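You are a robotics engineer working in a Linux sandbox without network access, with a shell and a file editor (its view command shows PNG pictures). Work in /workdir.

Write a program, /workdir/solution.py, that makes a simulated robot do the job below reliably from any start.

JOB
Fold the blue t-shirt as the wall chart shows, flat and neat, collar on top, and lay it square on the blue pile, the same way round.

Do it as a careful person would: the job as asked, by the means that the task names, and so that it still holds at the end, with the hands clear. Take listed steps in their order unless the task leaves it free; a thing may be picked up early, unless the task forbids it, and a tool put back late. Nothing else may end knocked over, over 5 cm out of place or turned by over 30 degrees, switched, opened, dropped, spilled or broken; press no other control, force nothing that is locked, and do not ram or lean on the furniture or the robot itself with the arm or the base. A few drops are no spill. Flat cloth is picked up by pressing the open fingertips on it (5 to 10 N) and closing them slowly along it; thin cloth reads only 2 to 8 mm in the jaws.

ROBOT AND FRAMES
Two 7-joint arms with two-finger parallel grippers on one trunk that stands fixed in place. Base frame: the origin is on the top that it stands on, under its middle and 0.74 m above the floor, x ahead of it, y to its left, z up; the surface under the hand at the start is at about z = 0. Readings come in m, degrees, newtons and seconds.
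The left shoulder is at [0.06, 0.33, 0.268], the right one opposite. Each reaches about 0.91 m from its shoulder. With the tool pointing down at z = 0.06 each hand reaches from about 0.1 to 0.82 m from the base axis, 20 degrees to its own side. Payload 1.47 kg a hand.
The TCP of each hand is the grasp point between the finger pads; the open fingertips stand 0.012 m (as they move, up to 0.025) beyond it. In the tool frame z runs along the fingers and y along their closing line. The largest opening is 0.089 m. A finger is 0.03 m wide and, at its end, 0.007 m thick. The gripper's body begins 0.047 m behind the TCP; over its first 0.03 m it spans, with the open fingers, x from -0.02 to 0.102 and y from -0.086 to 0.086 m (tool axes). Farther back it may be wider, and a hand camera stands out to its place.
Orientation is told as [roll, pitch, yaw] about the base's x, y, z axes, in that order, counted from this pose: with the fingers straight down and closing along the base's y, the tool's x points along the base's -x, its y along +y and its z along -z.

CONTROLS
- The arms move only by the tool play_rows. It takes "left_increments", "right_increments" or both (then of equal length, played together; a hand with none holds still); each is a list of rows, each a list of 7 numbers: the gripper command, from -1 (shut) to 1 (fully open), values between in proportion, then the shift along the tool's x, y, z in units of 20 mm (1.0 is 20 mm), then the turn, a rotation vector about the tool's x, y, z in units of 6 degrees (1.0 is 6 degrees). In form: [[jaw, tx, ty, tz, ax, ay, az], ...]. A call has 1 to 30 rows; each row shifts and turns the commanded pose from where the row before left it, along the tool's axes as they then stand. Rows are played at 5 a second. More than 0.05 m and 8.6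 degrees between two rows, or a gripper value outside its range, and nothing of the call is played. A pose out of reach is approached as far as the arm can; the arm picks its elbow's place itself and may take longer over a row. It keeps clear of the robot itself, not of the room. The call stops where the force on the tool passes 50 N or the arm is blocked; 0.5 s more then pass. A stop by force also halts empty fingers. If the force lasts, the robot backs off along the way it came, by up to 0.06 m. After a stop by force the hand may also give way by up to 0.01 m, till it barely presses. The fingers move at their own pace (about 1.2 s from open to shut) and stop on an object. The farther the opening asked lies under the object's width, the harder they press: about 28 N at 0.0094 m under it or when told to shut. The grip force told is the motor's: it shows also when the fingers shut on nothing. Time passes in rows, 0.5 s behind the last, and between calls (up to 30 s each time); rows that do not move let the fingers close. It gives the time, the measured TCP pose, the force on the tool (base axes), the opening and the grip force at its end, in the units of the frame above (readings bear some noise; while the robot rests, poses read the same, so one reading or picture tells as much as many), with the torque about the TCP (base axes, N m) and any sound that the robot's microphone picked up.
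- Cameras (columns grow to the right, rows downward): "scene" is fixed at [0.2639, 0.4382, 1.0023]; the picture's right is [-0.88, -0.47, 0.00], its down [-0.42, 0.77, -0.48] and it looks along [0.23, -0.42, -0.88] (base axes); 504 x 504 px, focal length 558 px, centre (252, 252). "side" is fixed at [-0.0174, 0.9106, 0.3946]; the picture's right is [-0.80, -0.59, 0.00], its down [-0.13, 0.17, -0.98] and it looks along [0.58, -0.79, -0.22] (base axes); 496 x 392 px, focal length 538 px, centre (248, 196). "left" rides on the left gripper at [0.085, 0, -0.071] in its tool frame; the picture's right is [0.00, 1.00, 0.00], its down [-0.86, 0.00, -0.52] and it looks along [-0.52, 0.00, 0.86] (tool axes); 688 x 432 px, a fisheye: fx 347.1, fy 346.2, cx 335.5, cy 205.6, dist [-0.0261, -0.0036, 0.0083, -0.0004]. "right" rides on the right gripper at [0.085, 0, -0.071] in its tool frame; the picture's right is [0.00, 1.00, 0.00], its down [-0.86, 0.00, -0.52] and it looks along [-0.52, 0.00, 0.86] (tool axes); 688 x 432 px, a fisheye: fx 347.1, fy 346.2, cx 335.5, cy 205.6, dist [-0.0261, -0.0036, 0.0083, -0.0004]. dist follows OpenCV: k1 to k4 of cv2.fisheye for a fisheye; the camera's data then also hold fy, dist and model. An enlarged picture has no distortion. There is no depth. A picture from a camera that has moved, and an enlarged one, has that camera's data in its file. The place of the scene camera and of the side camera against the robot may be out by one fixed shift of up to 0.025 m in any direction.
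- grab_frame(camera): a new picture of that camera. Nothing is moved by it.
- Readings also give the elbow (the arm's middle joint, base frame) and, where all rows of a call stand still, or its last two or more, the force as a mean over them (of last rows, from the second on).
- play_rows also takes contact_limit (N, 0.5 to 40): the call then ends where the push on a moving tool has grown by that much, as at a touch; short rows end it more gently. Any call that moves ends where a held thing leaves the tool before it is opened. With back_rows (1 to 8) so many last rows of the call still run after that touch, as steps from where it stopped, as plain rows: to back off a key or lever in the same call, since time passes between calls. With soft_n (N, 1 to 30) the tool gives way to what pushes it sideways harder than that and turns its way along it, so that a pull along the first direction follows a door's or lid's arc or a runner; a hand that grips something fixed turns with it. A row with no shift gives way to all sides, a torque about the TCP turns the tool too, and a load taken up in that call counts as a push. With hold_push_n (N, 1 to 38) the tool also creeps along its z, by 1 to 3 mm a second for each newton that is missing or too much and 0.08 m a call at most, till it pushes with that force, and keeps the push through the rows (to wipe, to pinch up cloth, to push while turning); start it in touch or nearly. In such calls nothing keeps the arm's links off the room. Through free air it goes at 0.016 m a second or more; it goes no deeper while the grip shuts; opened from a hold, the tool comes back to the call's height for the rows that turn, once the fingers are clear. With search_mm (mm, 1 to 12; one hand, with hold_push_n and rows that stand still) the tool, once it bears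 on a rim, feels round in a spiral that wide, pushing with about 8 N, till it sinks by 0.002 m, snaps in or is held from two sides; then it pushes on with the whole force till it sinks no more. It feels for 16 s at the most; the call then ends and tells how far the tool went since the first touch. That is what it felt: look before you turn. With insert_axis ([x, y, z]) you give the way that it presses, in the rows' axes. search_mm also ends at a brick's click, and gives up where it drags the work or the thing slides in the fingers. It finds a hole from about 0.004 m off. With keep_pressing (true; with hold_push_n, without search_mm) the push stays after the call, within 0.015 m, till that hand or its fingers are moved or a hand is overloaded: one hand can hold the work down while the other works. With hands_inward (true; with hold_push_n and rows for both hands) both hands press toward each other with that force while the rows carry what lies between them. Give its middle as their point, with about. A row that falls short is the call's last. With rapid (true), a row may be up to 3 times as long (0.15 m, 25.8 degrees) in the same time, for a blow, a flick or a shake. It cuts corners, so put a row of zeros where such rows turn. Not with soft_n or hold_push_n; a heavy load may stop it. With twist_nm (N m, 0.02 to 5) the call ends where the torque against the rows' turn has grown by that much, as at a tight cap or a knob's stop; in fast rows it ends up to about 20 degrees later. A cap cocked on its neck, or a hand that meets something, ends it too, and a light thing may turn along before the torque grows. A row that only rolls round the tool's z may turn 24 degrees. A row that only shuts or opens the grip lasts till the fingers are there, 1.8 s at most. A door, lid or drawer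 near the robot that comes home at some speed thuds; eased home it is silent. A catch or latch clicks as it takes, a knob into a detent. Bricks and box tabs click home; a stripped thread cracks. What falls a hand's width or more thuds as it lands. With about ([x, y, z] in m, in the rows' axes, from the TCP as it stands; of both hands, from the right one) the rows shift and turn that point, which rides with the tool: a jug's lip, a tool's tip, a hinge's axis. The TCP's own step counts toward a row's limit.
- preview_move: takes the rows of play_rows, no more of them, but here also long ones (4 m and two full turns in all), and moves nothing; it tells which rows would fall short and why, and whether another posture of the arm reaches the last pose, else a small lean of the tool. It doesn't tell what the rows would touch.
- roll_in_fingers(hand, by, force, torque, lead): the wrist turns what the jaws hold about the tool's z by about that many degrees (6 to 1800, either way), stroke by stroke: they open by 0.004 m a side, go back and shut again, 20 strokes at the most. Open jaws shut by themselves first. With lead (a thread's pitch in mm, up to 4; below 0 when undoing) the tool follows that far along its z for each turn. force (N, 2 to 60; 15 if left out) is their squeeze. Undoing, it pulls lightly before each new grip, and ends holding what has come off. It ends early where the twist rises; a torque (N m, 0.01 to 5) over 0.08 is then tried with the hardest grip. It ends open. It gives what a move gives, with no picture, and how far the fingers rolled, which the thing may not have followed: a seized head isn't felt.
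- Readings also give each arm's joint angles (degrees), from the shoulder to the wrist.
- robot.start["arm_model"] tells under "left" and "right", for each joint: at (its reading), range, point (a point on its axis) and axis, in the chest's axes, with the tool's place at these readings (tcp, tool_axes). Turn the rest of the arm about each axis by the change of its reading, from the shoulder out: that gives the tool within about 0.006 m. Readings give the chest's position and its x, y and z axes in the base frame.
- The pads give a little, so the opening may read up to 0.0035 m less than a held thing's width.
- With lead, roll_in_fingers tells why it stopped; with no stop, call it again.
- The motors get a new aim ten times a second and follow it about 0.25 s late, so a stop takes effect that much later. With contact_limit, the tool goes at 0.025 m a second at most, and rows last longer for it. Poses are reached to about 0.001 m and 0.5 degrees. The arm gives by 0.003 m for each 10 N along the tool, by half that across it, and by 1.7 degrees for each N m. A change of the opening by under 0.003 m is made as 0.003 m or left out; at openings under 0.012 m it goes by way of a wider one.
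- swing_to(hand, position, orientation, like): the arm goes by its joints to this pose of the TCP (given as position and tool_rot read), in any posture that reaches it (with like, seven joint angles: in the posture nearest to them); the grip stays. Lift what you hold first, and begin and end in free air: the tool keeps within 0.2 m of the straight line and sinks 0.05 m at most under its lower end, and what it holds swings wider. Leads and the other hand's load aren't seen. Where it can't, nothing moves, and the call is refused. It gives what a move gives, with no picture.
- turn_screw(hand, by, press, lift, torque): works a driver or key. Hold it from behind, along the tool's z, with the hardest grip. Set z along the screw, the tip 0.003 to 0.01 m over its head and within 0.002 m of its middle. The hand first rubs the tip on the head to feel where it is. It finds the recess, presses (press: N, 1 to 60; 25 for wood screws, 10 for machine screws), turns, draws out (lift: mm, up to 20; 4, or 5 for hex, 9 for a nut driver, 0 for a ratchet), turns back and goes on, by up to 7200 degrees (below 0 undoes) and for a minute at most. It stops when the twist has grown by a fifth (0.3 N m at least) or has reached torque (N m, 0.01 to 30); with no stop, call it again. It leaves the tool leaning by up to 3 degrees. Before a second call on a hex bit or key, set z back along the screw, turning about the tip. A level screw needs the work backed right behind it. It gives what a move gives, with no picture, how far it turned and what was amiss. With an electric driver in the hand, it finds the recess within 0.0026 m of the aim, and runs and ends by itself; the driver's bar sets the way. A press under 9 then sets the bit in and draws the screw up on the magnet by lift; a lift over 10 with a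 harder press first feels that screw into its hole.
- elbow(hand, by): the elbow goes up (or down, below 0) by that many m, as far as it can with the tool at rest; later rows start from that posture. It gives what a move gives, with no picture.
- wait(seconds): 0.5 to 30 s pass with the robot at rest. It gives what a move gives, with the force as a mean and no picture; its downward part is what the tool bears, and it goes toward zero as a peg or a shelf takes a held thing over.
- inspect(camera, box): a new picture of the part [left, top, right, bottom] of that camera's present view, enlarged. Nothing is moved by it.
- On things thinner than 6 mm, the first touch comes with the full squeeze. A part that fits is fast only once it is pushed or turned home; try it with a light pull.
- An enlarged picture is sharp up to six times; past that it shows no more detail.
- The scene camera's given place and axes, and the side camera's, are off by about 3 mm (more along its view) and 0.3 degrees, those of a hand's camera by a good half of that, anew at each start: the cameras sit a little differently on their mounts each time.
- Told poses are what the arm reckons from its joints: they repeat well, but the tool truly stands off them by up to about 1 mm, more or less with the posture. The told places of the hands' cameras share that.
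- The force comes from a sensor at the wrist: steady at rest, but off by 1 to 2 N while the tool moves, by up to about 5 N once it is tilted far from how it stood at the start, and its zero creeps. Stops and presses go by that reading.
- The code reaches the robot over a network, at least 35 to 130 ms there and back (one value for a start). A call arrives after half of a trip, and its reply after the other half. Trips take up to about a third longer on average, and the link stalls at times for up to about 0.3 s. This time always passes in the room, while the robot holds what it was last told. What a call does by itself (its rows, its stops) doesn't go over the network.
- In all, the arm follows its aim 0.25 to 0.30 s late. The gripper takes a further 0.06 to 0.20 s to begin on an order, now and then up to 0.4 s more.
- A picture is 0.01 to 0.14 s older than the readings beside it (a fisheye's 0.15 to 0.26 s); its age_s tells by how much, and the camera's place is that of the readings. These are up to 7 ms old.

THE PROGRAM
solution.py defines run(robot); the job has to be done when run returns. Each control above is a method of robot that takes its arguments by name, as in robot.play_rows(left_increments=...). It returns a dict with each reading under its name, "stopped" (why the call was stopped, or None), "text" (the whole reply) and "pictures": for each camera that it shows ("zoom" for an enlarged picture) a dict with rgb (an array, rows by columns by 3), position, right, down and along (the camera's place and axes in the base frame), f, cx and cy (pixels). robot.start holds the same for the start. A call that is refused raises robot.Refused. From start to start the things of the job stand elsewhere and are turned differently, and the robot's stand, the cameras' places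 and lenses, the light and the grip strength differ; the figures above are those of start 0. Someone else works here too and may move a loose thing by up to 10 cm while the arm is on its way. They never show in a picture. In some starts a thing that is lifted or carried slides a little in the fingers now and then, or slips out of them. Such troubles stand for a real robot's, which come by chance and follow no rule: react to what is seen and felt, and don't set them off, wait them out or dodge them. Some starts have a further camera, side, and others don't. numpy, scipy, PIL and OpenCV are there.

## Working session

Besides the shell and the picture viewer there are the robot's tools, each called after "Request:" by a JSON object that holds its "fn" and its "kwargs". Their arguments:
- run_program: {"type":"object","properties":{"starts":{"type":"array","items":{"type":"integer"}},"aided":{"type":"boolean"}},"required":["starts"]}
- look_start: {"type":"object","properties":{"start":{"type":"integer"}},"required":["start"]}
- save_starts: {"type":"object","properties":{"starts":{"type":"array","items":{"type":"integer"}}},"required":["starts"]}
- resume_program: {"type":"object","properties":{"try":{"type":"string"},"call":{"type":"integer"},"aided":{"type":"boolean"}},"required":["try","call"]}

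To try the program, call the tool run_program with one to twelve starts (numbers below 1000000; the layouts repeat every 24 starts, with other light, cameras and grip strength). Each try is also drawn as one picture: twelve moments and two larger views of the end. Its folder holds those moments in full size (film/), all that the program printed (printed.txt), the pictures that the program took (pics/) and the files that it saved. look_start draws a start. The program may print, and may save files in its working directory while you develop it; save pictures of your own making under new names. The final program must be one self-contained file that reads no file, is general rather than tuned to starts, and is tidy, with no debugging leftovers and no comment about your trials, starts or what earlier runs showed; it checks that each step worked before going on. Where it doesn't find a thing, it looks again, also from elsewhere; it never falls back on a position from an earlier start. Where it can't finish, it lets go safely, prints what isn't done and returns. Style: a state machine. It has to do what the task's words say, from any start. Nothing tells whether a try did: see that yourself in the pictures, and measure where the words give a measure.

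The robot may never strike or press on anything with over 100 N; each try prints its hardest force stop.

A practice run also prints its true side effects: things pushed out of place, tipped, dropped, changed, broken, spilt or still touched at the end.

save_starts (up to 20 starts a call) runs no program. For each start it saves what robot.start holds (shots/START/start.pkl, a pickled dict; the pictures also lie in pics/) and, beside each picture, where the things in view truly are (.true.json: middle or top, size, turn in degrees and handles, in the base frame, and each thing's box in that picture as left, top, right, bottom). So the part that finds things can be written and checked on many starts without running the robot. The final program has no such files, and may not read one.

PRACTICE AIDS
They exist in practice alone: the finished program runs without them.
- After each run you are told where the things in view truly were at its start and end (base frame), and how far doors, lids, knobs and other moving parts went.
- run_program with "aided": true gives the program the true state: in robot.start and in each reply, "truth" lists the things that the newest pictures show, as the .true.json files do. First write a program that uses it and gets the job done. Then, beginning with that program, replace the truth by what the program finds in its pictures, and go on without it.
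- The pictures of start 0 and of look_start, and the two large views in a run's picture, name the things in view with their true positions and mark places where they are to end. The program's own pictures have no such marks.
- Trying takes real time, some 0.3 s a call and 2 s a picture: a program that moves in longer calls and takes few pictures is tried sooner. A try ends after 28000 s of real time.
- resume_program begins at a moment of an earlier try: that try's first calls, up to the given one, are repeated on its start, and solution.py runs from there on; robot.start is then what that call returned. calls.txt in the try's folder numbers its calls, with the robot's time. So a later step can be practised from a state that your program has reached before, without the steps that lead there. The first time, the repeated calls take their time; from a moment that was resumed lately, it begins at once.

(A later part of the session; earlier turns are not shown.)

```bash
cd /workdir; cat lib/job4.py
```

```text
MOST_STEPS = 23
EYE_HEIGHT = 0.56
VANTAGES = (("left", (0.34, 0.18)), ("right", (0.34, -0.18)), ("left", (0.45, 0.35)), ("right", (0.5, -0.05)))
CLOTH_HEIGHTS = (0.01, 0.006, 0.006, 0.003)
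CREASES = np.array([0.089, 0.087])
SPANS = {"hem": 0.265, "top": 0.4, "side": 0.28}


class Job:
    """A state machine: each state is a method that does one step and returns the next state."""

    def __init__(self, robot):
        self.arms = Arms(robot)
        self.room = self.table = self.pile = None
        self.expected = None
        self.released = []
        self.done = [None, None]
        self.scores = []
        self.berthed = 0
        self.ruled_out = set()
        self.folds = ALL_FOLDS

    # Looking

    def pictures(self, hand, over):
        """Two pictures, ahead and down, from one point high above the table, and that point."""
        eye = np.array([*over, EYE_HEIGHT])
        if self.room is not None:
            near = length(GRID - SHOULDER[hand][:2])[..., 0] < 0.46
            spots = GRID[near & (self.room.from_tall > 0.13) & (GRID[..., 0] > 0.28) & (SIDE[hand] * GRID[..., 1] > 0.03)]
            if len(spots):
                eye[:2] = spots[np.argmin(length(spots - eye[:2]))]
        self.arms.rest()
        pictures = []
        for lean in (36, 8):
            self.arms.move({hand: [*(eye - tool_axes(0, (lean, 0)) @ CAMERA_ON_HAND), 0, lean, 0]}, rest=1)
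            pictures.append(self.arms.picture(hand))
        self.arms.rest()
        return pictures, np.array(pictures[-1]["position"])

    def follow_pile(self, pictures):
        self.pile = find_pile(View(pictures, PILE_TOP - 0.002), self.pile)
        if np.linalg.norm(self.pile[:2] - self.table.pile[:2]) > 0.025:
            log("PILE MOVED", self.table.pile, self.pile)  #DEV
            self.table = Table(self.room, self.pile)

    def look(self, over):
        """Find the pile and the shirt, from above the place over or else from elsewhere."""
        for hand, spot in (("left", over), *VANTAGES[1:]):
            pictures, eye = self.pictures(hand, spot)
            if self.done[-1] != "pile":
                self.follow_pile(pictures)
            self.view, self.hidden = View(pictures, CLOTH_HEIGHTS[len(self.folds)]), shadow_of(self.pile, eye)
            found = pieces(ndimage.binary_opening(self.view.cloth & ~self.hidden & (self.room.from_tall > -0.03)))
            if found and area(found[0]) > 0.004:
                break
        else:
            found = [filled(placed(rectangle(FOLDED - 0.04), self.pile))]
        self.shirt = Outline(found[0])
        self.ruled_out.clear()
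        self.note()  #DEV

    def note(self):  #DEV
        T = [t for t in self.arms.now.get('truth', []) if t['name'] == 'blue t-shirt']  #DEV
        log("LOOK", self.arms.n, "pile", self.pile, "area", round(self.shirt.area, 4), *([T[0]['own_corners'], T[0]['neck'], T[0]['lies_open'], T[0]['top_z']] if T else []))  #DEV

    def tip(self, pose, way, low=-1.0, high=1.0):
        """The point of the rim that stands out farthest this way in the frame pose, among those with x from low to high."""
        rim = local(self.shirt.pts, pose)
        return rim[np.argmax(rim @ unit(way) - ((rim[:, 0] < low) | (rim[:, 0] > high)))]

    def edge(self, pose, point, way):
        """Where the cloth ends on the line through point along way, in the frame pose."""
        off = local(self.shirt.pts, pose) - point
        return point + np.multiply(way, (off @ way)[np.argmax(off @ way - 10 * np.maximum(np.abs(off @ turned(way, 90)) - 0.004, 0))])

    def flank(self, pose, side, low, high):
        """How far the cloth reaches to one side, at every centimetre from low to high."""
        return np.array([side * self.edge(pose, (u, 0), (0, side))[1] for u in np.arange(low, high, 0.01)])

    def inward(self, point):
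        return unit(GRID[self.shirt.mask & (length(GRID - point)[..., 0] < 0.035)].mean(0) - point)

    def box(self, turn):
        """The cloth's upright box, headed about as turn: the pose of the middle of its near end, and its length and width."""
        turn += (cv2.minAreaRect(self.shirt.pts.astype(np.float32))[2] - turn + 45) % 90 - 45
        low, high = np.percentile(local(self.shirt.pts, [0, 0, turn]), [1, 99], axis=0)
        pose = np.array([*turned([low[0], 0], turn), turn])
        left, right = (np.median(self.flank(pose, side, 0.02, max(high[0] - low[0] - 0.05, 0.03))) for side in (1, -1))
        return np.array([*placed((0, (left - right) / 2), pose), turn]), np.array([high[0] - low[0], left + right])

    def on_pile(self, point):
        return bool(np.all(np.abs(local(point, self.pile)) < FOLDED / 2))

    # Choosing and doing

    def choose(self, options, least=-0.5):
        """The best of the options (score, paths, ...) that the arms can carry out, or None."""
        for option in sorted(options, key=lambda option: -option[0])[:16]:
            if option[0] > least and self.arms.can(option[1]):
                return option
        return None

    def choose_way(self, ways):
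        option = self.choose([(spare, paths) for paths, spare in ways], -0.008)
        log("   way", np.round(most(ways), 3), option and (np.round(option[0], 3), *[np.round(q[[0, -1], 3:]).tolist() for q in option[1].values()]))  #DEV
        return option and option[1]

    def step(self, name):
        if len(self.done) > MOST_STEPS:
            raise Unfinished("the shirt does not lie neatly folded on the pile after many attempts")
        self.done.append(name)

    def instead_of(self, state, other):
        """The state to go on with when no way was found for a state: the other one or, if that has none either, starting afresh."""
        self.ruled_out.add(state)
        return self.string_out if other in self.ruled_out else other

    def transfer(self, paths, legs, way, wipe, gap=0.024, thick=THIN):
        """Take the cloth, carry it through the legs (stages, ease, step) of the paths and let go; tells whether it stayed in the hands."""
        self.arms.take(paths, thick)
        for stages, ease, step in legs:
            self.arms.carry(paths, stages, ease=ease, step=step)
        del self.room.barred[:1]
        self.released = [q[-1, :2] for q in paths.values()]
        return self.arms.let_go(paths, way, wipe, gap)

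    def lay(self, paths, frame):
        self.folds = ALL_FOLDS
        self.transfer(paths, [(slice(2, 4), 5, 0.045), (slice(4, None), 3, 0.04)], -toward(frame[2]), 0.02 * (len(paths) - 1))
        self.look(placed((0.2, 0), frame))

    def check(self):
        """The state that tests the shirt, by the folds made so far."""
        return self.judge if self.folds == ALL_FOLDS else self.check_folds if self.folds else self.check_packet

    def prospect(self, folds):
        return self.table.prospect(self.pose[None], folds)[0]

    # States: finding the shirt and getting it flat

    def survey(self):
        """Map the table with both hand cameras and find the pile and the shirt."""
        bare, blue = np.zeros((2, *CELLS), bool)
        for count, (hand, spot) in enumerate(VANTAGES):
            pictures, eye = self.pictures(hand, spot)
            view = View(pictures)
            bare |= view.bare
            blue |= view.cloth & grown(view.bare & (length(GRID - eye[:2])[..., 0] < 0.33), 0.12)
            self.room = Room(bare, blue)
            self.pile = find_pile(View(pictures, PILE_TOP - 0.002), self.pile)
            if count and self.pile is not None:
                break
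        else:
            raise Unfinished("no blue pile was found, so the shirt was left as it lay")
        self.table = Table(self.room, self.pile)
        self.look(VANTAGES[0][1])
        return self.judge

    def judge(self):
        """Tell from the outline how the shirt lies, and what it needs next."""
        self.folds = ALL_FOLDS
        fits = self.shirt.find(SHIRT) if self.shirt.area > 0.065 else []
        score, self.pose = fits[0] if fits else (0.0, None)
        self.scores.append(score)
        if score < 0.245:
            span = length(self.shirt.pts[::4, None] - self.shirt.pts[::4]).max()
            log("JUDGE unknown", fits[:1], round(span, 3))  #DEV
            strung = [name == "string" for name in self.done[:-6:-1] + [None]].index(False)
            return self.spread if span > (np.inf, 0.465, 0.465, 0.42, 0.3, 0)[strung] else self.string_out
        ink = local(GRID[self.shirt.mask & (self.view.gold | self.view.red)], self.pose)
        on_chest = np.all(np.abs(ink - WORD - [0.015, 0]) < [0.055, 0.06], 1).sum()
        self.face_up = bool(on_chest > 40 and on_chest > 0.7 * len(ink))
        self.sure = len(ink) > 40 or score > 0.68
        if not self.sure and self.expected is not None and abs(wrap(self.expected[0][2] - self.pose[2])) < 45:
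            self.face_up, self.sure = self.expected[1], True
        self.hems = {side: self.tip(self.pose, (-1, side)) for side in (1, -1)}
        self.sleeves = {side: self.tip(self.pose, (0.2, side), low=0.22) for side in (1, -1)}
        self.hem_miss = {side: np.linalg.norm(self.hems[side] - HEM * [1, side]) for side in (1, -1)}
        match, (u, v) = self.shirt.match(SHIRT, self.pose, 0.012), SHIRT.pts.T
        parts = [match[part].mean() for part in (u < 0.004, (u < 0.23) & (v > 0.15), (u < 0.23) & (v < -0.15), u > 0.405)]
        reach = min(abs(self.sleeves[side][1]) for side in (1, -1))
        tries = np.clip(self.berthed - 1, 0, 3)
        log("JUDGE", round(score, 2), self.pose, "up" if self.face_up else "down", self.sure, len(ink), "parts", np.round(parts, 2), "hems", *self.hems.values(), "sleeves", *self.sleeves.values())  #DEV
        flat = min(parts) > 0.7 - 0.08 * tries and max(self.hem_miss.values()) < 0.035 and reach > (0.175 if tries < 2 else 0.15)
        if flat and not self.face_up:
            shortfall = self.table.berths[ALL_FOLDS][1][0] - self.prospect(ALL_FOLDS)
            log("   shortfall", round(shortfall, 3))  #DEV
            if shortfall < 0.025 or self.berthed or self.done[-1] == "draw":
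                return self.fold_side
        return self.relay

    def string_out(self):
        """Lift the shirt by one tip and lay it out in a line, so that another tip comes to lie at the far end."""
        rim, mask = self.shirt.pts, self.shirt.mask
        sharp = 1 - ndimage.gaussian_filter(mask.astype(np.float32), 0.014 / CELL)[cell(rim)]
        sharp += 0.6 * length(rim - self.shirt.middle)[:, 0] - 0.3 * (distance_to(self.hidden)[cell(rim)] < 0.04) - 0.3 * (self.room.from_tall[cell(rim)] < 0.07)
        if self.released:
            sharp += 4 * np.min([length(rim - point)[:, 0] for point in self.released], 0)
        self.step("string")
        self.scores, self.berthed = [], 0
        stages = lay_stages(0.5, 0.01)
        shape = [(0, -0.03), (0.25, -0.08), (0.5, -0.05), (0.5, 0.05), (0.25, 0.08), (0, 0.03)]
        spots = {hand: self.table.spots(shape, -SIDE[hand] * np.arange(30, 151, 10.0), [(hand, stages[0, :2], 0.7), (hand, (0, 0), 0.74)]) for hand in HANDS}
        for _ in range(8):
            tip = rim[np.argmax(sharp)]
            inward = self.inward(tip)
            point = tip + 0.02 * inward
            pinch = pinch_at(point, (0, 0), PILE_TOP + 0.04) if self.on_pile(point) else pinch_at(point, inward, 0.005)
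            first = np.array([*pinch, [*self.shirt.middle, 0.28]])
            options = []
            for hand, (frames, fit) in spots.items():
                p = np.concatenate([np.broadcast_to(first, (len(frames), 3, 3)), in_frames(frames, stages)], 1)
                bearing = bearing_of(hand, p, np.zeros(p.shape[:-1] + (2,)))
                turn = heading(inward) + 90 + (bearing - bearing[:, 1:2]) * (np.arange(6) > 1)
                again = graspable(self.room, np.c_[frames[:, :2] + 0.24 * toward(frames[:, 2]), frames[:, 2] + 90], (0, SIDE[hand] * 0.23), 0.0)
                for paths, spare in lone_paths(self.room, hand, p, turn, sides=ANY_SIDE):
                    score = overall(spare, fit, again) - 3e-5 * np.abs(np.abs(frames[:, 2]) - 90) + 0.002 * SIDE[hand]
                    options += [(score[k], {hand: paths[hand][k]}, frames[k]) for k in np.argsort(-score)[[0, len(score) // 8]]]
            if option := self.choose(options):
                break
            sharp[length(rim - tip)[:, 0] < 0.05] -= 10
        else:
            raise Unfinished("no hand can reach the shirt")
        _, paths, frame = option
        log("STRING", *paths, tip, frame, round(option[0], 3))  #DEV
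        self.expected = None
        self.lay(paths, frame)
        return self.judge

    def can_take(self, ends, inward):
        left, right = (np.array(pinch_at(end, way)) for end, way in zip(ends, inward))
        return most(pair_paths(self.room, left, right, np.full(2, line_of(heading(ends[0] - ends[1]))), sides=ANY_SIDE)) > 0.003

    def lay_spots(self, shape, half, side):
        """Frames in which cloth of this shape can be laid from two points 2 * half apart, and its room in them."""
        ends = ((lay_stages(shape[:, 0].max())[0, 0], 0.8), (0, 0.82))
        reached = [(hand, (x, side * SIDE[hand] * half), far) for hand in HANDS for x, far in ends]
        return self.table.spots(shape * [1, side], np.arange(0, 201, 10.0) - 90 * side, reached, keep=8)

    def lay_options(self, ends, inward, hang, side, frames, *wishes, span=0.0, crosswise=0.0):
        """Ways to lift the cloth by two ends and draw it down flat in one of the frames, the left hand on this side of its x.

        The hands move at least span apart. crosswise is the toll for each hand that shuts along the line between the hands.
        """
        width, middle, line = np.linalg.norm(ends[0] - ends[1]), ends.mean(0), line_of(heading(ends[0] - ends[1]))
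        shares = np.array([0, 0, 0.3, 1, 1, 1])
        first = [[*middle, 0.003], [*middle, 0.003], [*(middle + 0.7 * (self.shirt.middle - middle)), 0.6 * hang]]
        middles = np.concatenate([np.broadcast_to(first, (len(frames), 3, 3)), in_frames(frames, lay_stages(hang))], 1)
        lines = line + (line_of(frames[:, 2:] + 90 * side) - line) * shares
        out = np.dstack([toward(lines) * (width + max(span - width, 0) * shares[:, None]) / 2, 0 * lines])
        left, right = middles + out, middles - out
        for p, way in zip((left, right), inward):
            p[:, 0, :2] -= way * GAP / 2
        tail = self.room.from_loose[cell(in_frames(frames, [(hang + 0.06, y, 0) for y in (-0.15, 0, 0.15)]))].min(-1) + 0.015
        options = []
        for paths, spare in pair_paths(self.room, left, right, lines, sides=ANY_SIDE):
            score = overall(spare, tail, *wishes) - 3e-5 * np.abs(lines[:, -1] - 90)
            score -= crosswise * sum(np.abs(np.sin(np.radians(q[:, 1, 3] - line))) for q in paths.values())
            options += [(score[k], {hand: q[k] for hand, q in paths.items()}, frames[k]) for k in np.argsort(-score)[[0, len(score) // 16]]]
        return sorted(options, key=lambda option: -option[0])[:5]

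    def spread(self):
        """Lift the shirt by the two ends of the line that it lies in, and lay it down spread."""
        rim = self.shirt.pts[::2]
        tips = rim[list(np.unravel_index(np.argmax(length(rim[:, None] - rim)), (len(rim), len(rim))))]
        inward = np.array([self.inward(tip) for tip in tips])
        ends = tips + 0.02 * inward
        half = np.linalg.norm(tips[0] - tips[1]) / 2
        shape = np.array([(-0.02, -half), (0.31, -0.14), (0.31, 0.14), (-0.02, half)])
        options = [option for order in ([0, 1], [1, 0]) if self.can_take(ends[order], inward[order]) for side in (1, -1)
                   for option in self.lay_options(ends[order], inward[order], 0.31, side, *self.lay_spots(shape, half, side))]
        if not (option := self.choose(options)):
            return self.string_out
        score, paths, frame = option
        log("RELAY spread", *ends, frame, round(score, 3))  #DEV
        self.step("spread")
        self.expected = None
        self.lay(paths, frame)
        return self.judge

    def grips(self):
        """The pairs of tips that the shirt could be lifted by, the best first, each with a cost: how little it promises."""
        score = self.scores[-1]
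        sleeve_miss = {side: np.linalg.norm(self.sleeves[side] - SLEEVE * [1, side]) for side in (1, -1)}
        hem_span = np.linalg.norm(self.hems[1] - self.hems[-1])
        pairs = [(0.012 + 1.5 * sum(self.hem_miss.values()) + 0.1 * (not 0.28 < hem_span < 0.34) + 0.04 * (score < 0.5), "hem", self.hems[1], self.hems[-1]),
                 (0.5 * sum(sleeve_miss.values()) + (0.06 if score > 0.62 else -0.03), "top", self.sleeves[1], self.sleeves[-1])]
        pairs += [(self.hem_miss[side] + 0.5 * sleeve_miss[side], "side", self.hems[side], self.sleeves[side]) for side in (1, -1)]
        grips = []
        for cost, name, *tips in pairs:
            tips = placed(tips, self.pose)
            again = all(any(np.linalg.norm(tip - point) < 0.06 for point in self.released) for tip in tips)
            if np.linalg.norm(tips[0] - tips[1]) > 0.18:
                grips.append((cost + 0.12 * (again and score < 0.8) + 0.025 * self.done[-4:].count(name), name, tips))
        return sorted(grips, key=lambda grip: grip[0])

    def relay_options(self, name, ends, inward):
        """Ways to lay the shirt down again from these two ends: anywhere or, if it comes to lie face down, in a berth."""
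        hold = Hold(*local(ends, self.pose))
        shape = np.maximum(hold(shape_with(ALL_FOLDS) if name == "hem" else WHOLE), [-0.02, -1])
        berths, worth = (best[:160] for best in self.table.berths[ALL_FOLDS])
        for side in (1, -1):
            face_up = self.face_up != (hold.sense * side < 0)
            frames, fit = self.lay_spots(shape, max(np.linalg.norm(ends[0] - ends[1]), SPANS[name]) / 2, side)
            corner = (0.017, (BODY - 0.017) * (1 if face_up else -1))
            plans = [(False, frames, fit, np.maximum(graspable(self.room, hold.laid(frames, side), corner, BODY), -0.08))]
            if name != "top" and not face_up:
                plans.append((True, hold.frames(berths, side), *2 * [worth - worth[0] + 0.03]))
            for final, *plan in plans:
                found = self.lay_options(ends, inward, shape[:, 0].max(), side, *plan, span=SPANS[name], crosswise=0.015 * (name == "hem"))
                log("   option", name, side, final, round(found[0][0], 3), found[0][2])  #DEV
                for score, paths, frame in found:
                    yield score - 0.06 * (name != "top" and not final), paths, frame, name, final, (hold.laid(frame, side), face_up)

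    def relay(self):
        """Lift the shirt by the best pair of corners and lay it again, flatter, and at last face down in a berth."""
        scores = self.scores
        if len(scores) > 9 or len(scores) > 2 and max(scores[-2:]) < min(max(scores[:-2]) + 0.05, 0.5):
            return self.string_out
        options = []
        for cost, name, tips in self.grips():
            if options and 0.04 - cost < max(option[0] for option in options) - 0.02:
                break
            log("   grip", name, round(cost, 3))  #DEV
            inward = np.array([self.inward(tip) for tip in tips])
            ends = tips + 0.024 * inward
            for order in ([0, 1], [1, 0]):
                if self.can_take(ends[order], inward[order]):
                    options += [(score - cost, *rest) for score, *rest in self.relay_options(name, ends[order], inward[order])]
        if not (option := self.choose(options, -0.6)):
            return self.instead_of(self.relay, self.draw) if scores[-1] > 0.5 else self.string_out
        score, paths, frame, name, final, expected = option
        log("RELAY", name + "*" * final, paths["left"][1, :2], paths["right"][1, :2], frame, round(score, 3), "expect", expected, "turns", *[np.round(q[[0, -1], 3:]).tolist() for q in paths.values()])  #DEV
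        self.step(name)
        self.berthed = (self.berthed + 1) * final
        self.expected = expected if self.sure else None
        self.lay(paths, frame)
        return self.judge

    # States: folding

    def side_options(self, side):
        """Ways to take one side by hem and sleeve and to lay it over, so that the shirt gets the pile's width."""
        hem = self.tip(self.pose, (-0.5, side), high=0.06) * [1, side] + [0.017, -SIDE_BITE]
        sleeve = self.tip(self.pose, (0, side), 0.27, 0.35) * [1, side] - [0, SIDE_BITE + 0.004]
        creases, tops = CREASES, (0.016, 0.018)
        if -side not in self.folds:
            made = [np.median(self.flank(self.pose, -side, low, low + 0.1)) for low in (0.02, 0.26)]
            creases, tops = CREASES + np.clip(0.6 * (CREASES - [0, 0.003] - made), -0.006, 0.006), (0.016, 0.025)
        slack = [0.003, 0.005 if sleeve[1] > 0.19 else -0.004]
        for v in np.arange(sleeve[1], min(sleeve[1], 0.165) - 0.001, -0.01):
            ways = side_fold(self.room, self.pose, side, (hem, (sleeve[0], v)), 2 * creases - [BODY - SIDE_BITE, v] + slack, tops)
            if most(ways) > 0.005:
                break
        onward = self.prospect(without(self.folds, side))
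        log("   side", side, hem, sleeve, round(v, 3), creases, np.round([most(ways), onward], 3))  #DEV
        return [(0.55 * min(spare, 0.022) + 0.05 * spare + onward, paths, side) for paths, spare in ways if spare > -0.005]

    def fold_side(self):
        """Fold one side in with its sleeve."""
        option = self.choose([option for side in without(self.folds, HEM_FOLD) for option in self.side_options(side)], -np.inf)
        if not option:
            return self.draw
        _, paths, side = option
        log("FOLD side", side, round(option[0], 3), *[np.round(q[[0, -1], 3:]).tolist() for q in paths.values()])  #DEV
        self.step("fold")
        self.transfer(paths, [(slice(2, None), 2, 0.03)], toward(self.pose[2] - 90 * side), 0.025, gap=0.028)
        self.folds, self.scores, self.berthed = without(self.folds, side), [], 0
        self.look(middle_of(self.pose))
        return self.check_folds

    def check_folds(self):
        """Find the partly folded shirt near its last pose; go on with it if the sides folded so far lie straight along their creases."""
        self.released, self.expected = [], None
        was = self.pose  #DEV
        open_sides = without(self.folds, HEM_FOLD)
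        pattern = Pattern(shape_with(self.folds)[1:])
        fits = [self.shirt.settle(pattern, self.pose + [dx, dy, 0]) for dx in (-0.02, 0, 0.02) for dy in (-0.02, 0, 0.02)]
        self.pose = max(fits, key=lambda fit: self.shirt.score(pattern, fit))
        if open_sides:
            self.pose = self.shirt.settle(pattern, self.pose, open_sides[0] * pattern.pts[:, 1] > 0.01 - CREASE)
        flanks = [self.flank(self.pose, side, 0.02, 0.385) for side in (1, -1) if side not in self.folds]
        size = self.box(self.pose[2])[1]
        log("CHECK", self.folds, self.pose, "moved", local(self.pose[:2], was), size, round(float(self.shirt.score(pattern, self.pose)), 2), *[np.round(f[::4] * 1000).astype(int) for f in flanks])  #DEV
        if np.abs(np.percentile(flanks, [15, 100], axis=1) - CREASE).max() > 0.024 or size[0] < LENGTH - 0.04 or not open_sides and abs(size[1] - 2 * CREASE) > 0.018:
            return self.judge
        return self.fold_side if open_sides else self.fold_hem

    def draw(self):
        """Slide the shirt, by its leading edge, to where the next step can be made."""
        give_up = self.instead_of(self.draw, self.relay if self.folds == ALL_FOLDS else self.string_out)
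        if self.done[-5:] == ["draw"] * 5:
            return give_up
        shape, options = shape_with(self.folds), []
        for (way, points), worth in zip(leading_edges(self.folds), self.table.draws(self.pose[None], self.folds)[:, 0]):
            best = np.argsort(-worth)[:40]
            targets = self.table.berths[self.folds][0][best]
            halfway = self.pose + np.c_[targets[:, :2] - self.pose[:2], wrap(targets[:, 2] - self.pose[2])] / 2
            worth = worth[best] + np.minimum(self.table.fit(shape, halfway) + 0.01, 0)
            grips = [self.edge(self.pose, point, way) - np.multiply(way, HEM_BITE) for point in points]
            for paths, spare in draw_ways(self.room, self.pose, targets, grips, way):
                score = worth + 0.2 * np.minimum(spare, 0.02) - (spare < 0)
                options += [(score[k], {hand: q[k] for hand, q in paths.items()}, targets[k], way) for k in np.argsort(-score)[[0, 5]]]
        if not (option := self.choose(options)):
            return give_up
        score, paths, target, way = option
        log("DRAW", way, self.pose, target, round(score, 3))  #DEV
        self.step("draw")
        self.transfer(paths, [(slice(2, None), 2, 0.025)], turned(way, target[2]), 0.022)
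        self.pose, self.expected = target, (target, self.face_up)
        self.look(placed(shape.mean(0), target))
        return self.check()

    def fold_hem(self):
        """Fold the hem up to the collar."""
        pose, size = self.box(self.pose[2])
        starts = [self.edge(pose, (0, side * (np.median(self.flank(pose, side, 0.015, 0.06)) - HEM_INSET)), (-1, 0)) + [HEM_BITE, 0] for side in (1, -1)]
        across = np.subtract(*(np.median(self.flank(pose, side, size[0] - 0.12, size[0] - 0.05)) for side in (1, -1))) / 2
        end = np.clip(2 * size[0] - LENGTH, size[0] - 0.012, size[0] + 0.003)
        if not (paths := self.choose_way(hem_fold(self.room, pose, starts, (end, across)))):
            return self.draw
        log("FOLD hem", size, *starts, round(end, 3), round(across, 3))  #DEV
        self.step("fold")
        self.transfer(paths, [(slice(2, None), 2, 0.035)], toward(pose[2]), 0.025, gap=0.02)
        self.pose, self.folds = pose, ()
        self.look(placed((FOLD_AT + PACKET[0] / 2, 0), pose))
        return self.check_packet

    def check_packet(self):
        """Find the folded shirt; go on with it if it is square and of the right size."""
        self.released, self.expected = [], None
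        fold, self.size = self.box(self.pose[2])
        out = np.max(np.abs(local(self.shirt.pts, fold) - [self.size[0] / 2, 0]) - self.size / 2)
        fill = self.shirt.area / self.size.prod()
        log("PACKET", fold, "at", local(fold[:2], self.pose), self.size, "out", round(out, 3), "fill", round(fill, 3))  #DEV
        self.pose = np.array([*placed((-FOLD_AT, 0), fold), fold[2]])
        if np.abs(self.size - PACKET).max() > 0.02 or out > 0.014 or fill < 0.88 or self.on_pile(self.shirt.middle):
            return self.judge
        return self.onto_pile

    def onto_pile(self):
        """Turn the folded shirt over onto the pile."""
        self.follow_pile(self.pictures("right", self.pile[:2])[0])
        starts = [self.edge(self.pose, (FOLD_AT, side * (self.size[1] / 2 - PACKET_INSET)), (-1, 0)) + [PACKET_BITE, 0] for side in (1, -1)]
        if not (paths := self.choose_way(turn_over(self.room, self.pose, self.pile, self.size, starts))):
            return self.draw
        log("TURN", self.pose, self.pile)  #DEV
        self.step("pile")
        if self.transfer(paths, [(slice(2, None), 4, 0.048)], -toward(self.pile[2]), 0.008, gap=0.022, thick=0.005):
            return self.check_pile
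        self.look(self.shirt.middle)
        return self.check_packet

    def check_pile(self):
        """Measure how the shirt lies on the pile; if it is off, take it down to fold it anew."""
        view = View(self.pictures("right", self.pile[:2])[0], PILE_TOP + 0.016)
        offs = [np.r_[local(pose[:2], self.pile) - PRINT_ON_PILE, wrap(pose[2] - self.pile[2])] for pose in prints(view)]
        rim = local(Outline(pieces(view.cloth & (length(GRID - self.pile[:2])[..., 0] < 0.25))[0]).pts, self.pile)
        log("END", [t for t in self.arms.now.get('truth', []) if 't-shirt' in t['name']])  #DEV
        log("ONPILE", offs, rim.min(0), rim.max(0))  #DEV
        return None  #DEV
        if any(np.all(np.abs(off) < [0.02, 0.02, 8]) for off in offs) and np.max(np.abs(rim) - FOLDED / 2) < 0.02:
            return None
        self.look(self.pile[:2])
        return self.string_out

    def recover(self, faults):
        """Let go of whatever is held and look anew; the next step keeps clear of the grips that went wrong."""
        self.arms.let_go([hand for hand in HANDS if self.arms.gap[hand] < OPEN] or HANDS)
        self.room.barred += faults
        self.released = []
        self.look(self.shirt.middle)
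        self.step("recover")
        return self.check()


def run(robot):
    job = Job(robot)
    state = job.survey
    try:
        while state:
            try:
                state = state()
            except Mishap as mishap:
                log("MISHAP", mishap)  #DEV
                state = job.recover(mishap.args)
    except Unfinished as reason:
        print("Not done:", reason)
        log("UNFINISHED", reason)  #DEV
    except Exception: import traceback; log(traceback.format_exc()); raise  #DEV
```

```bash
cd /workdir; cat lib/head.py lib/kin.py lib/arms.py
```

```text
import sys, time  #DEV

import cv2
import numpy as np
from scipy import ndimage
from scipy.spatial.transform import Rotation as Rot
np.set_printoptions(precision=3, suppress=True, linewidth=200); T0 = time.time()  #DEV
def log(*a):  #DEV
    with open("log.txt", "a") as f: print(*a, file=f)  #DEV
def where(name):  #DEV
    f = sys._getframe(2); names = []  #DEV
    while f and f.f_code.co_name != "run" and len(names) < 4: names.append(f.f_code.co_name); f = f.f_back  #DEV
    return "/".join([n for n in names if n not in ("move", "must")][:2][::-1])  #DEV

HANDS = ("left", "right")
SIDE = {"left": 1.0, "right": -1.0}
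SHOULDER = {hand: np.array([0.06, 0.33 * SIDE[hand], 0.268]) for hand in HANDS}
BASE_RADIUS, MAST_RADIUS = 0.066, 0.05
OPEN = 0.0888
TIP = 0.025
CAMERA_ON_HAND = np.array([0.085, 0.0, -0.071 - TIP])


def unit(v):
    return np.asarray(v, float) / max(np.linalg.norm(v), 1e-9)


def length(v):
    return np.linalg.norm(v, axis=-1, keepdims=True)


def heading(v):
    return float(np.degrees(np.arctan2(v[1], v[0])))


def toward(deg):
    return np.stack([np.cos(np.radians(deg)), np.sin(np.radians(deg))], -1)


def wrap(deg):
    return (deg + 180.0) % 360.0 - 180.0


def tool_axes(turn, lean):
    return (Rot.from_rotvec([lean[1], -lean[0], 0.0], degrees=True) * Rot.from_euler("z", turn, degrees=True)).as_matrix() @ np.diag([1.0, -1.0, -1.0])


def project(camera, points):
    """Pixels of points in a hand camera's fisheye picture; far outside it for those out of sight."""
    q = (points - np.asarray(camera["position"])) @ np.array([camera["right"], camera["down"], camera["along"]], float).T
    r = np.hypot(q[..., 0], q[..., 1])
    angle = np.arctan2(r, q[..., 2])
    scale = angle * np.polyval([*camera["dist"][::-1], 1.0], angle**2) / np.maximum(r, 1e-9)
    scale = np.where(angle < 1.0, scale, 1e3)
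    return np.stack([camera["cx"] + camera["f"] * q[..., 0] * scale, camera["cy"] + camera["fy"] * q[..., 1] * scale], -1)


def leaned(v, lean):
    """Vectors of an upright hand, once its fingers lean by lean (degrees toward x and y)."""
    w = np.radians(np.stack([lean[..., 1], -lean[..., 0], np.zeros_like(lean[..., 0])], -1))
    a = np.linalg.norm(w, axis=-1, keepdims=True)
    wv = np.cross(w, v)
    return v + wv * np.sinc(a / np.pi) + np.cross(w, wv) * np.sinc(a / (2 * np.pi)) ** 2 / 2


def wrist_of(hand, p, fingers):
    back = p - 0.275 * fingers
    out = back - SHOULDER[hand]
    across = out - fingers * np.sum(out * fingers, -1, keepdims=True)
    return back - 0.076 * across / (length(across) + 1e-9)


def bearing_of(hand, p, lean):
    """The heading of the arm, from its shoulder to the back of the hand."""
    out = p - 0.275 * leaned(DOWN, lean) - SHOULDER[hand]
    return np.degrees(np.arctan2(out[..., 1], out[..., 0]))


def stretch(hand, p, lean):
    """How far the wrist is from the shoulder."""
    return length(wrist_of(hand, p, leaned(DOWN, lean)) - SHOULDER[hand])[..., 0]


def lean_to_reach(hand, p, lean, way):
    """Add to lean, along the level directions way, as little as brings p within easy reach."""
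    lean = np.array(np.broadcast_to(lean, p.shape[:-1] + (2,)), float)
    way = np.broadcast_to(way, lean.shape)
    out = np.sum(way * (p - SHOULDER[hand])[..., :2], -1, keepdims=True)
    d = stretch(hand, p, lean)
    far, near = d > EASY_REACH[1], d < EASY_REACH[0]
    way = way * np.sign(out) * np.where(far, 2.0, -2.0)[..., None]
    for _ in range(25):
        todo = far | near
        if not todo.any():
            break
        lean[todo] += way[todo]
        d[todo] = stretch(hand, p[todo], lean[todo])
        far, near = far & (d > EASY_REACH[1]), near & (d < EASY_REACH[0])
    return lean


DOWN = np.array([0.0, 0.0, -1.0])
UPRIGHT = np.zeros(2)
HOVER = np.array([0, 0, 0.09, 0, 0, 0])
REST = {"left": np.array([0.27, 0.24, 0.38]), "right": np.array([0.30, -0.24, 0.38])}
EASY_POSTURE = [20, -44, 0, 124, 0, 99]
EASY_REACH = (0.18, 0.62)
TWIST = 155.0
GAP, THIN = 0.04, 0.0012
AMPLE = 0.04
CAPS = (AMPLE, 0.025, 0.017, 0.015, 0.013, 0.011)
HAND_BALLS = np.array([(0, 0, -0.015), (0, 0.04, -0.09), (0, -0.04, -0.09), (0.085, 0, -0.1), (0, 0, -0.115), (0, 0, -0.19), (0, 0, -0.275)])
RADII = np.array([0.02, 0.035, 0.035, 0.03, 0.048, 0.04, 0.045, 0.048, 0.025, 0.025, 0.025, 0.025, 0.05, 0.05, 0.05], np.float32)
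SLIM_RADII = np.array([0.01, 0.02, 0.02, 0.014, 0.032, 0.032, 0.045, 0.047])


def balls(hand, q):
    """Middles of the balls that cover a hand at the poses q, then its arm. They have RADII, but SLIM_RADII toward the trunk."""
    p, lean = q[..., :3], q[..., 4:6]
    t = np.radians(q[..., 3])
    x, z = leaned(np.stack([np.cos(t), np.sin(t), 0 * t], -1), lean), leaned(DOWN, lean)
    wrist = wrist_of(hand, p, z)
    d = np.maximum(length(wrist - SHOULDER[hand]), 0.06)
    line = (wrist - SHOULDER[hand]) / d
    up = line * line[..., 2:] * -1 - DOWN
    along = (0.298**2 - 0.351**2 + d**2) / (2 * d)
    elbow = SHOULDER[hand] + line * along + up / (length(up) + 1e-9) * np.sqrt(np.maximum(0.298**2 - along**2, 0))
    y = np.cross(z, x)
    return np.stack([p + a * x + b * y + c * z for a, b, c in HAND_BALLS]
                    + [wrist + (elbow - wrist) * k / 5 for k in range(6)]
                    + [elbow + (SHOULDER[hand] - elbow) * k / 3 for k in (1, 2)], -2)


def at_rest(hand, q):
    """The hand's resting pose, with its wrist twisted as it is at the poses q."""
    turn = q[..., 3] - bearing_of(hand, q[..., :3], q[..., 4:]) + heading(REST[hand] - SHOULDER[hand])
    return np.r_[REST[hand], 0, 0, 0] + turn[..., None] * np.eye(6)[3]


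def backed(q):
    """The pose q, drawn back along its fingers."""
    return q - np.r_[0.04 * leaned(DOWN, q[4:]), 0, 0, 0]


def swept(hand, q):
    """The balls of an arm all along its way from rest, through the poses q and back."""
    first, last = q[..., :1, :], q[..., -1:, :]
    way = np.concatenate([at_rest(hand, first), first + HOVER, q, last + HOVER, at_rest(hand, last)], -2)
    legs = np.diff(way, axis=-2)
    return balls(hand, np.concatenate([way[..., :-1, :] + share * legs for share in (0, 1 / 3, 2 / 3)], -2)).astype(np.float32)


def apart(a, b):
    squares = np.sum(a * a, -1)[..., :, None] + np.sum(b * b, -1)[..., None, :] - 2 * a @ np.swapaxes(b, -1, -2)
    return (np.sqrt(np.abs(squares)) - RADII[:, None] - RADII).min((-3, -2, -1))


def from_robot(p):
    """How far points are from the arms' bases, the foot of the mast between them, and the mast, which leans back."""
    x, y, z = np.moveaxis(p, -1, 0)
    base = np.hypot(np.maximum(np.hypot(x - SHOULDER["left"][0], np.abs(y) - SHOULDER["left"][1]) - 0.082, 0), np.maximum(z - 0.32, 0))
    foot = np.hypot(np.maximum(np.hypot(x, y) - 0.062, 0), np.maximum(z - 0.125, 0))
    return np.minimum(np.minimum(base, foot), np.hypot(x + 0.22 * np.maximum(z - 0.1, 0), y) - 0.03)


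def hand_path(room, hand, p, turn, lean):
    """Poses of a hand through the places p (..., stage, 3), the room that they leave to spare, and the balls swept.

    The first two stages are a pinch. The open hand lands at the first, moved onto its closing line, and shuts on its way to the
    second, so that only the outer finger sweeps. There it leans only so that both fingertips stay at one height.
    """
    pinch, p = np.arange(p.shape[-2]) < 2, p.copy()
    ridge = toward(turn) + 0 * p[..., :2]
    closing = turned(ridge[..., 0, :], 90)
    sweep = p[..., 1, :2] - p[..., 0, :2]
    p[..., 0, :2] = p[..., 1, :2] - closing * np.clip(2 * np.sum(closing * sweep, -1, keepdims=True), -length(sweep), length(sweep))

    def allowed(more):
        return np.where(pinch[:, None], ridge * np.sum(more * ridge, -1, keepdims=True), more)

    lean = lean + allowed(room.shy[cell(p)])
    fingers = leaned(DOWN, lean)
    out, body = (p - 0.275 * fingers - SHOULDER[hand])[..., :2], p - 0.115 * fingers
    lean -= allowed(out / length(out) * np.clip((0.21 - length(out)) * 400, 0, 42))
    lean -= allowed(body[..., :2] / length(body[..., :2]) * np.clip((0.16 - length(body * [1, 1, 0.4])) * 400, 0, 28))
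    lean = lean_to_reach(hand, p, lean, np.where(pinch[:, None], ridge, out / length(out)))
    lean[..., 1, :] = lean[..., 0, :]
    d, tilt = stretch(hand, p, lean), length(lean)[..., 0]
    p = p - DOWN * 0.014 * np.abs(np.sin(np.radians(np.sum(lean * ridge, -1, keepdims=True))))
    bearing = bearing_of(hand, p, lean)
    twist = turn - bearing
    twist = twist - twist[..., :1] + wrap(twist[..., :1])
    q = np.concatenate([p, (np.clip(twist, -TWIST, TWIST) + bearing)[..., None], lean], -1)
    elbow_out = -SIDE[hand] * np.clip(twist, -TWIST, TWIST) + np.clip((0.33 - d) * 1000, 0, 100)
    cover = swept(hand, q)
    spare = np.min([3 * (0.645 - d), 3 * (d - 0.15), (np.where(pinch, 42, 70) - tilt) * 0.001,
                    np.where(pinch, 0.01 * (TWIST - np.abs(twist)), 0.0005 * (TWIST + 60 - np.abs(twist))), 0.001 * (200 - elbow_out),
                    3 * (room.from_low[cell(p)] - 0.03) + (p[..., 2] > 0.04)], 0).min(-1)
    ends = cover[..., :len(SLIM_RADII), :]
    clear = np.minimum(room.from_tall[cell(ends)] - RADII[:len(SLIM_RADII)], from_robot(ends) - SLIM_RADII).min((-2, -1))
    clear = np.minimum(clear, length(ends[..., -2, :2] - SHOULDER[hand][:2]).min((-2, -1)) - 0.09)
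    for barred_hand, pose in room.barred:
        clear -= 0.1 * (barred_hand == hand) * (length((q[..., 0, :4] - pose[:4]) * [1, 1, 0, 0.001])[..., 0] < 0.025)
    return q, np.minimum(np.minimum(spare, clear), AMPLE) - np.abs(twist).max(-1) * 1e-5, cover


def lone_paths(room, hand, p, turn, lean=UPRIGHT, sides=(0, 180)):
    """Ways for one hand while the other rests, each as its poses and the room to spare."""
    other = HANDS[hand == "left"]
    idle = balls(other, np.r_[REST[other], 0, 0, 0]).astype(np.float32)
    ways = []
    for side in sides:
        q, spare, cover = hand_path(room, hand, p, turn + side, lean)
        ways.append(({hand: q}, np.minimum(np.minimum(spare, apart(cover, idle) - 0.01), CAPS[2 * (side % 180 > 0)]) + 0.01 * spare))
    return ways


def pair_paths(room, left, right, line, lean=UPRIGHT, sides=(0, 180)):
    """Ways for both hands, with line the heading from the right one to the left one, each as their poses and the room to spare."""
    ways = []
    for splay in (0, 14) if length(left - right).min() < 0.2 else (0,):
        lefts = [(side, *hand_path(room, "left", left, line + side, lean - splay * toward(line))) for side in sides]
        rights = [(side, *hand_path(room, "right", right, line + side, lean + splay * toward(line))) for side in sides]
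        for l_side, l, l_spare, l_cover in lefts:
            for r_side, r, r_spare, r_cover in rights:
                spare = np.minimum(np.minimum(l_spare, r_spare), 2 * apart(l_cover, r_cover))
                cap = CAPS[2 * (l_side % 180 > 0) + 2 * (r_side % 180 > 0) + (splay > 0)]
                ways.append(({"left": l, "right": r}, np.minimum(spare, cap) + 0.01 * (l_spare + r_spare)))
    return ways


def most(ways):
    return np.max([spare for _, spare in ways], 0)


class Mishap(Exception):
    """A move did not go as it should; the shirt has to be looked at anew. It tells the hands at fault and where they had landed."""


class Unfinished(Exception):
    """The job cannot be brought to its end."""


class Arms:
    """Both arms. A pose is x, y, z of the shut fingertips, turn (heading of the camera's side), lean toward x, lean toward y."""

    def __init__(self, robot):
        self.robot = robot
        self.now = dict(robot.start)
        self.gap = {hand: OPEN for hand in HANDS}
        self.landings, self.at_fault = {}, []
        self.n = 0  #DEV

    def call(self, name, **arguments):
        reply = getattr(self.robot, name)(**arguments)
        self.now.update(reply)
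        self.n += 1  #DEV
        if name not in ("grab_frame", "preview_move"): r = self.now; log(f"#{self.n} [{time.time()-T0:.0f}s t={r['time']:.1f}] {where(name)}", (reply.get('stopped') or '')[:90], *[f"| {h[0]} {self.pose(h)[:3]} {np.round(self.pose(h)[3:6]).astype(int)} F{r[h+'_wrist_force']} w{r[h+'_opening']*1000:.1f}" for h in HANDS], *([np.round(r[h+'_joint angles']).astype(int).tolist() for h in HANDS] if name == 'swing_to' or 'take' in where(name) else []))  #DEV
        return reply

    def picture(self, hand):
        return self.call("grab_frame", camera=hand)["pictures"][hand]

    def axes(self, hand):
        return Rot.from_euler("xyz", self.now[hand + "_tool_rot"], degrees=True).as_matrix() @ np.diag([-1.0, 1.0, -1.0])

    def pose(self, hand):
        R = self.axes(hand)
        p = self.now[hand + "_position"] + TIP * R[:, 2]
        lean = unit(R[:2, 2]) * np.degrees(np.arctan2(np.hypot(*R[:2, 2]), -R[2, 2]))
        turn = heading(leaned(R[:, 0], -lean))
        rough = bearing_of(hand, p, lean) + SIDE[hand] * self.now[hand + "_joint angles"][6]
        return np.array([*p, rough + wrap(turn - rough), *lean])

    def holds(self, hand, thick=THIN):
        return thick < self.now[hand + "_opening"] < 0.02

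    def rows(self, hand, poses, gaps):
        p, R = np.array(self.now[hand + "_position"]), self.axes(hand)
        rows = []
        for q, gap in zip(poses, gaps):
            Q = tool_axes(q[3], q[4:])
            tcp = q[:3] - TIP * Q[:, 2]
            rows.append([float(np.clip(2 * gap / OPEN - 1, -1, 1)), *(R.T @ (tcp - p) / 0.02).tolist(), *(Rot.from_matrix(R.T @ Q).as_rotvec(degrees=True) / 6).tolist()])
            p, R = tcp, Q
        return rows

    def can(self, paths):
        """Whether the arms can go from rest through these poses and lift off again."""
        rows = {hand + "_increments": self.rows(hand, [at_rest(hand, q[0]), q[0] + HOVER, *q, backed(q[-1]) + HOVER / 2], [0.03] * 30) for hand, q in paths.items()}
        try:
            text = self.call("preview_move", **rows)["text"]
        except self.robot.Refused:
            log("   preview refused", sys.exc_info()[1])  #DEV
            return True
        if "fall short" in text: log("   no:", text[:230].replace("\n", " "))  #DEV
        return "fall short" not in text

    def move(self, ways, gap=None, step=0.045, ease=1, rest=0):
        """Take each hand through its poses, the hands keeping time, and tell whether they arrived.

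        ease rounds the way off over so many rows. Where cloth slips from one hand, the move goes on.
        """
        ways = {hand: np.vstack([self.pose(hand), way]) for hand, way in ways.items()}
        legs = np.stack([np.diff(way, axis=0) for way in ways.values()])
        clock = np.r_[0, np.cumsum(np.maximum(length(legs[..., :3]) / step, length(legs[..., 3:]) / 8.0).max(0) + 1e-3)]
        ticks = np.linspace(0, clock[-1], int(np.ceil(clock[-1])) + 1)
        ticks = np.r_[[0] * (ease - 1), ticks[1:], [clock[-1]] * (ease - 1 + rest)]
        paths = {hand: np.stack([np.convolve(np.interp(ticks, clock, v), np.ones(ease) / ease, "valid") for v in way.T], -1) for hand, way in ways.items()}
        if gap is not None:
            self.gap.update({hand: gap for hand in ways})
        first = slips = 0
        self.at_fault = list(ways)
        while first <= len(ticks) - ease:
            part = {hand: path[first:first + 30] for hand, path in paths.items()}
            try:
                stopped = self.call("play_rows", **{hand + "_increments": self.rows(hand, q, [self.gap[hand]] * 30) for hand, q in part.items()})["stopped"]
            except self.robot.Refused:
                log("   REFUSED", sys.exc_info()[1])  #DEV
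                return False
            misses = {hand: length((q - self.pose(hand)) * [1, 1, 1, 0.002, 0.002, 0.002])[:, 0] for hand, q in part.items()}
            miss = np.max(list(misses.values()), 0)
            if miss[-1] > 0.006: log("   short", round(miss[-1], 4), [np.round(self.now[h + "_joint angles"]) for h in ways])  #DEV
            if stopped and "left the tool" in stopped and slips < 2:
                first, slips = first + int(np.argmin(miss)), slips + 1
            elif stopped or miss[-1] > 0.02:
                self.at_fault = [hand for hand in ways if f"({hand} hand)" in (stopped or "")] or [max(ways, key=lambda hand: misses[hand][-1])]
                return False
            else:
                first += 30
        return True

    def mishap(self, hands):
        return Mishap(*((hand, self.landings[hand]) for hand in hands))

    def must(self, ways, **how):
        if not self.move(ways, **how):
            raise self.mishap(self.at_fault)

    def away(self, hand):
        return np.linalg.norm(self.pose(hand)[:3] - REST[hand]) > 0.01

    def poise(self, hand, turn):
        """Swing an arm to its resting place with the hand at this turn and the elbow up, by way of a higher place if need be."""
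        posture = [*EASY_POSTURE, float(SIDE[hand] * (turn - heading(REST[hand] - SHOULDER[hand])))]
        if np.abs(np.subtract(self.now[hand + "_joint angles"], posture)).max() < 25 and not self.away(hand):
            return
        if max(np.abs(self.now[hand + "_joint angles"])[[2, 4]]) > 80: log("POSTURE", hand, self.now[hand + "_joint angles"])  #DEV
        for rise in (0.0, 0.12, 0.24):
            try:
                self.call("swing_to", hand=hand, position=(REST[hand] + [0, 0, TIP + rise]).tolist(), orientation=[0, 0, float(wrap(turn + 180))], like=posture)
            except self.robot.Refused:
                log("   swing refused", sys.exc_info()[1])  #DEV
                continue
            if rise:
                self.move({hand: [*REST[hand], turn, 0, 0]})
            return

    def rest(self):
        """Bring both hands to their resting poses, open."""
        ways = {hand: at_rest(hand, self.pose(hand)) for hand in filter(self.away, HANDS)}
        if ways and not self.move(ways, gap=OPEN):
            for hand in 2 * list(filter(self.away, HANDS)):
                q = self.pose(hand)
                q[2] = max(q[2], 0.15)
                q[3] -= 0.2 * SIDE[hand] * self.now[hand + "_joint angles"][6]
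                self.move({hand: q})
                self.move({hand: at_rest(hand, q)})
        for hand in HANDS:
            self.poise(hand, 0.0)
        if any(map(self.away, HANDS)):
            raise Unfinished("an arm cannot get back to its resting pose")

    def take(self, paths, thick=THIN):
        """Land the open fingers at the first pose of each path, press on the cloth, and shut them on the way to the second.

        A hand that then holds less than thick tries again, a little farther in.
        """
        self.landings = {hand: q[0] for hand, q in paths.items()}
        pinches = {hand: q[:2].copy() for hand, q in paths.items()}
        gap = max(GAP, *(2 * np.linalg.norm(q[1, :2] - q[0, :2]) for q in pinches.values()))
        for q in pinches.values():
            q[0, 2] += abs(np.sin(np.radians(toward(q[0, 3] + 90) @ q[0, 4:]))) * gap / 2
        for hand, q in pinches.items():
            self.poise(hand, at_rest(hand, q[0])[3])
        self.must({hand: [q[0] + HOVER, q[0] + HOVER / 4] for hand, q in pinches.items()}, gap=gap)
        aloft = max(q[1, 2] for q in pinches.values()) > PILE_TOP
        shares = np.r_[np.zeros(16 if aloft else 2), np.linspace(0, 1, 6)]
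        for least in (thick, THIN):
            self.must({hand: q[0] for hand, q in pinches.items()}, step=0.012)
            self.call("play_rows", hold_push_n=7.0, **{hand + "_increments": self.rows(hand, self.pose(hand) + shares[:, None] * (q[1] - q[0]), gap * (1 - shares))
                                                       for hand, q in pinches.items()})
            self.gap.update({hand: 0.0 for hand in pinches})
            pinches = {hand: q + [*0.009 * unit(q[1, :2] - q[0, :2]), 0, 0, 0, 0] for hand, q in pinches.items() if not self.holds(hand, least)}
            if not pinches:
                return
            log("MISSED", *pinches)  #DEV
            self.must({hand: [self.pose(hand) + HOVER / 4, q[0] + HOVER / 4] for hand, q in pinches.items()}, gap=gap, step=0.012)
        raise self.mishap(pinches)

    def let_go(self, hands, way=UPRIGHT, wipe=0.0, gap=0.024):
        """Open the fingers, wipe the edge that they held flat along way, and lift them off. Tells whether all still held cloth."""
        held = all(map(self.holds, hands))
        self.move({hand: self.pose(hand) + [*way * min(wipe, gap / 2), 0, 0, 0, 0] for hand in hands}, gap=gap)
        wiped = {hand: self.pose(hand) + [*way * max(wipe - gap / 2, 0), 0.15 * wipe, 0, 0, 0] for hand in hands}
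        if not self.move({hand: [q, backed(q), backed(q) + HOVER / 2] for hand, q in wiped.items()}, step=0.03):
            for hand, q in wiped.items():
                self.move({hand: backed(q) + HOVER / 2}, step=0.03)
        if not held: log("LOST")  #DEV
        return held

    def carry(self, paths, stages=slice(2, None), **how):
        """Take the cloth through these stages of the paths; where that fails, bring it back to where it was taken."""
        if not self.move({hand: q[stages] for hand, q in paths.items()}, **how):
            mishap = self.mishap(self.at_fault)
            self.move({hand: q[1] + HOVER / 3 for hand, q in paths.items()}, ease=2, step=0.03)
            raise mishap
```

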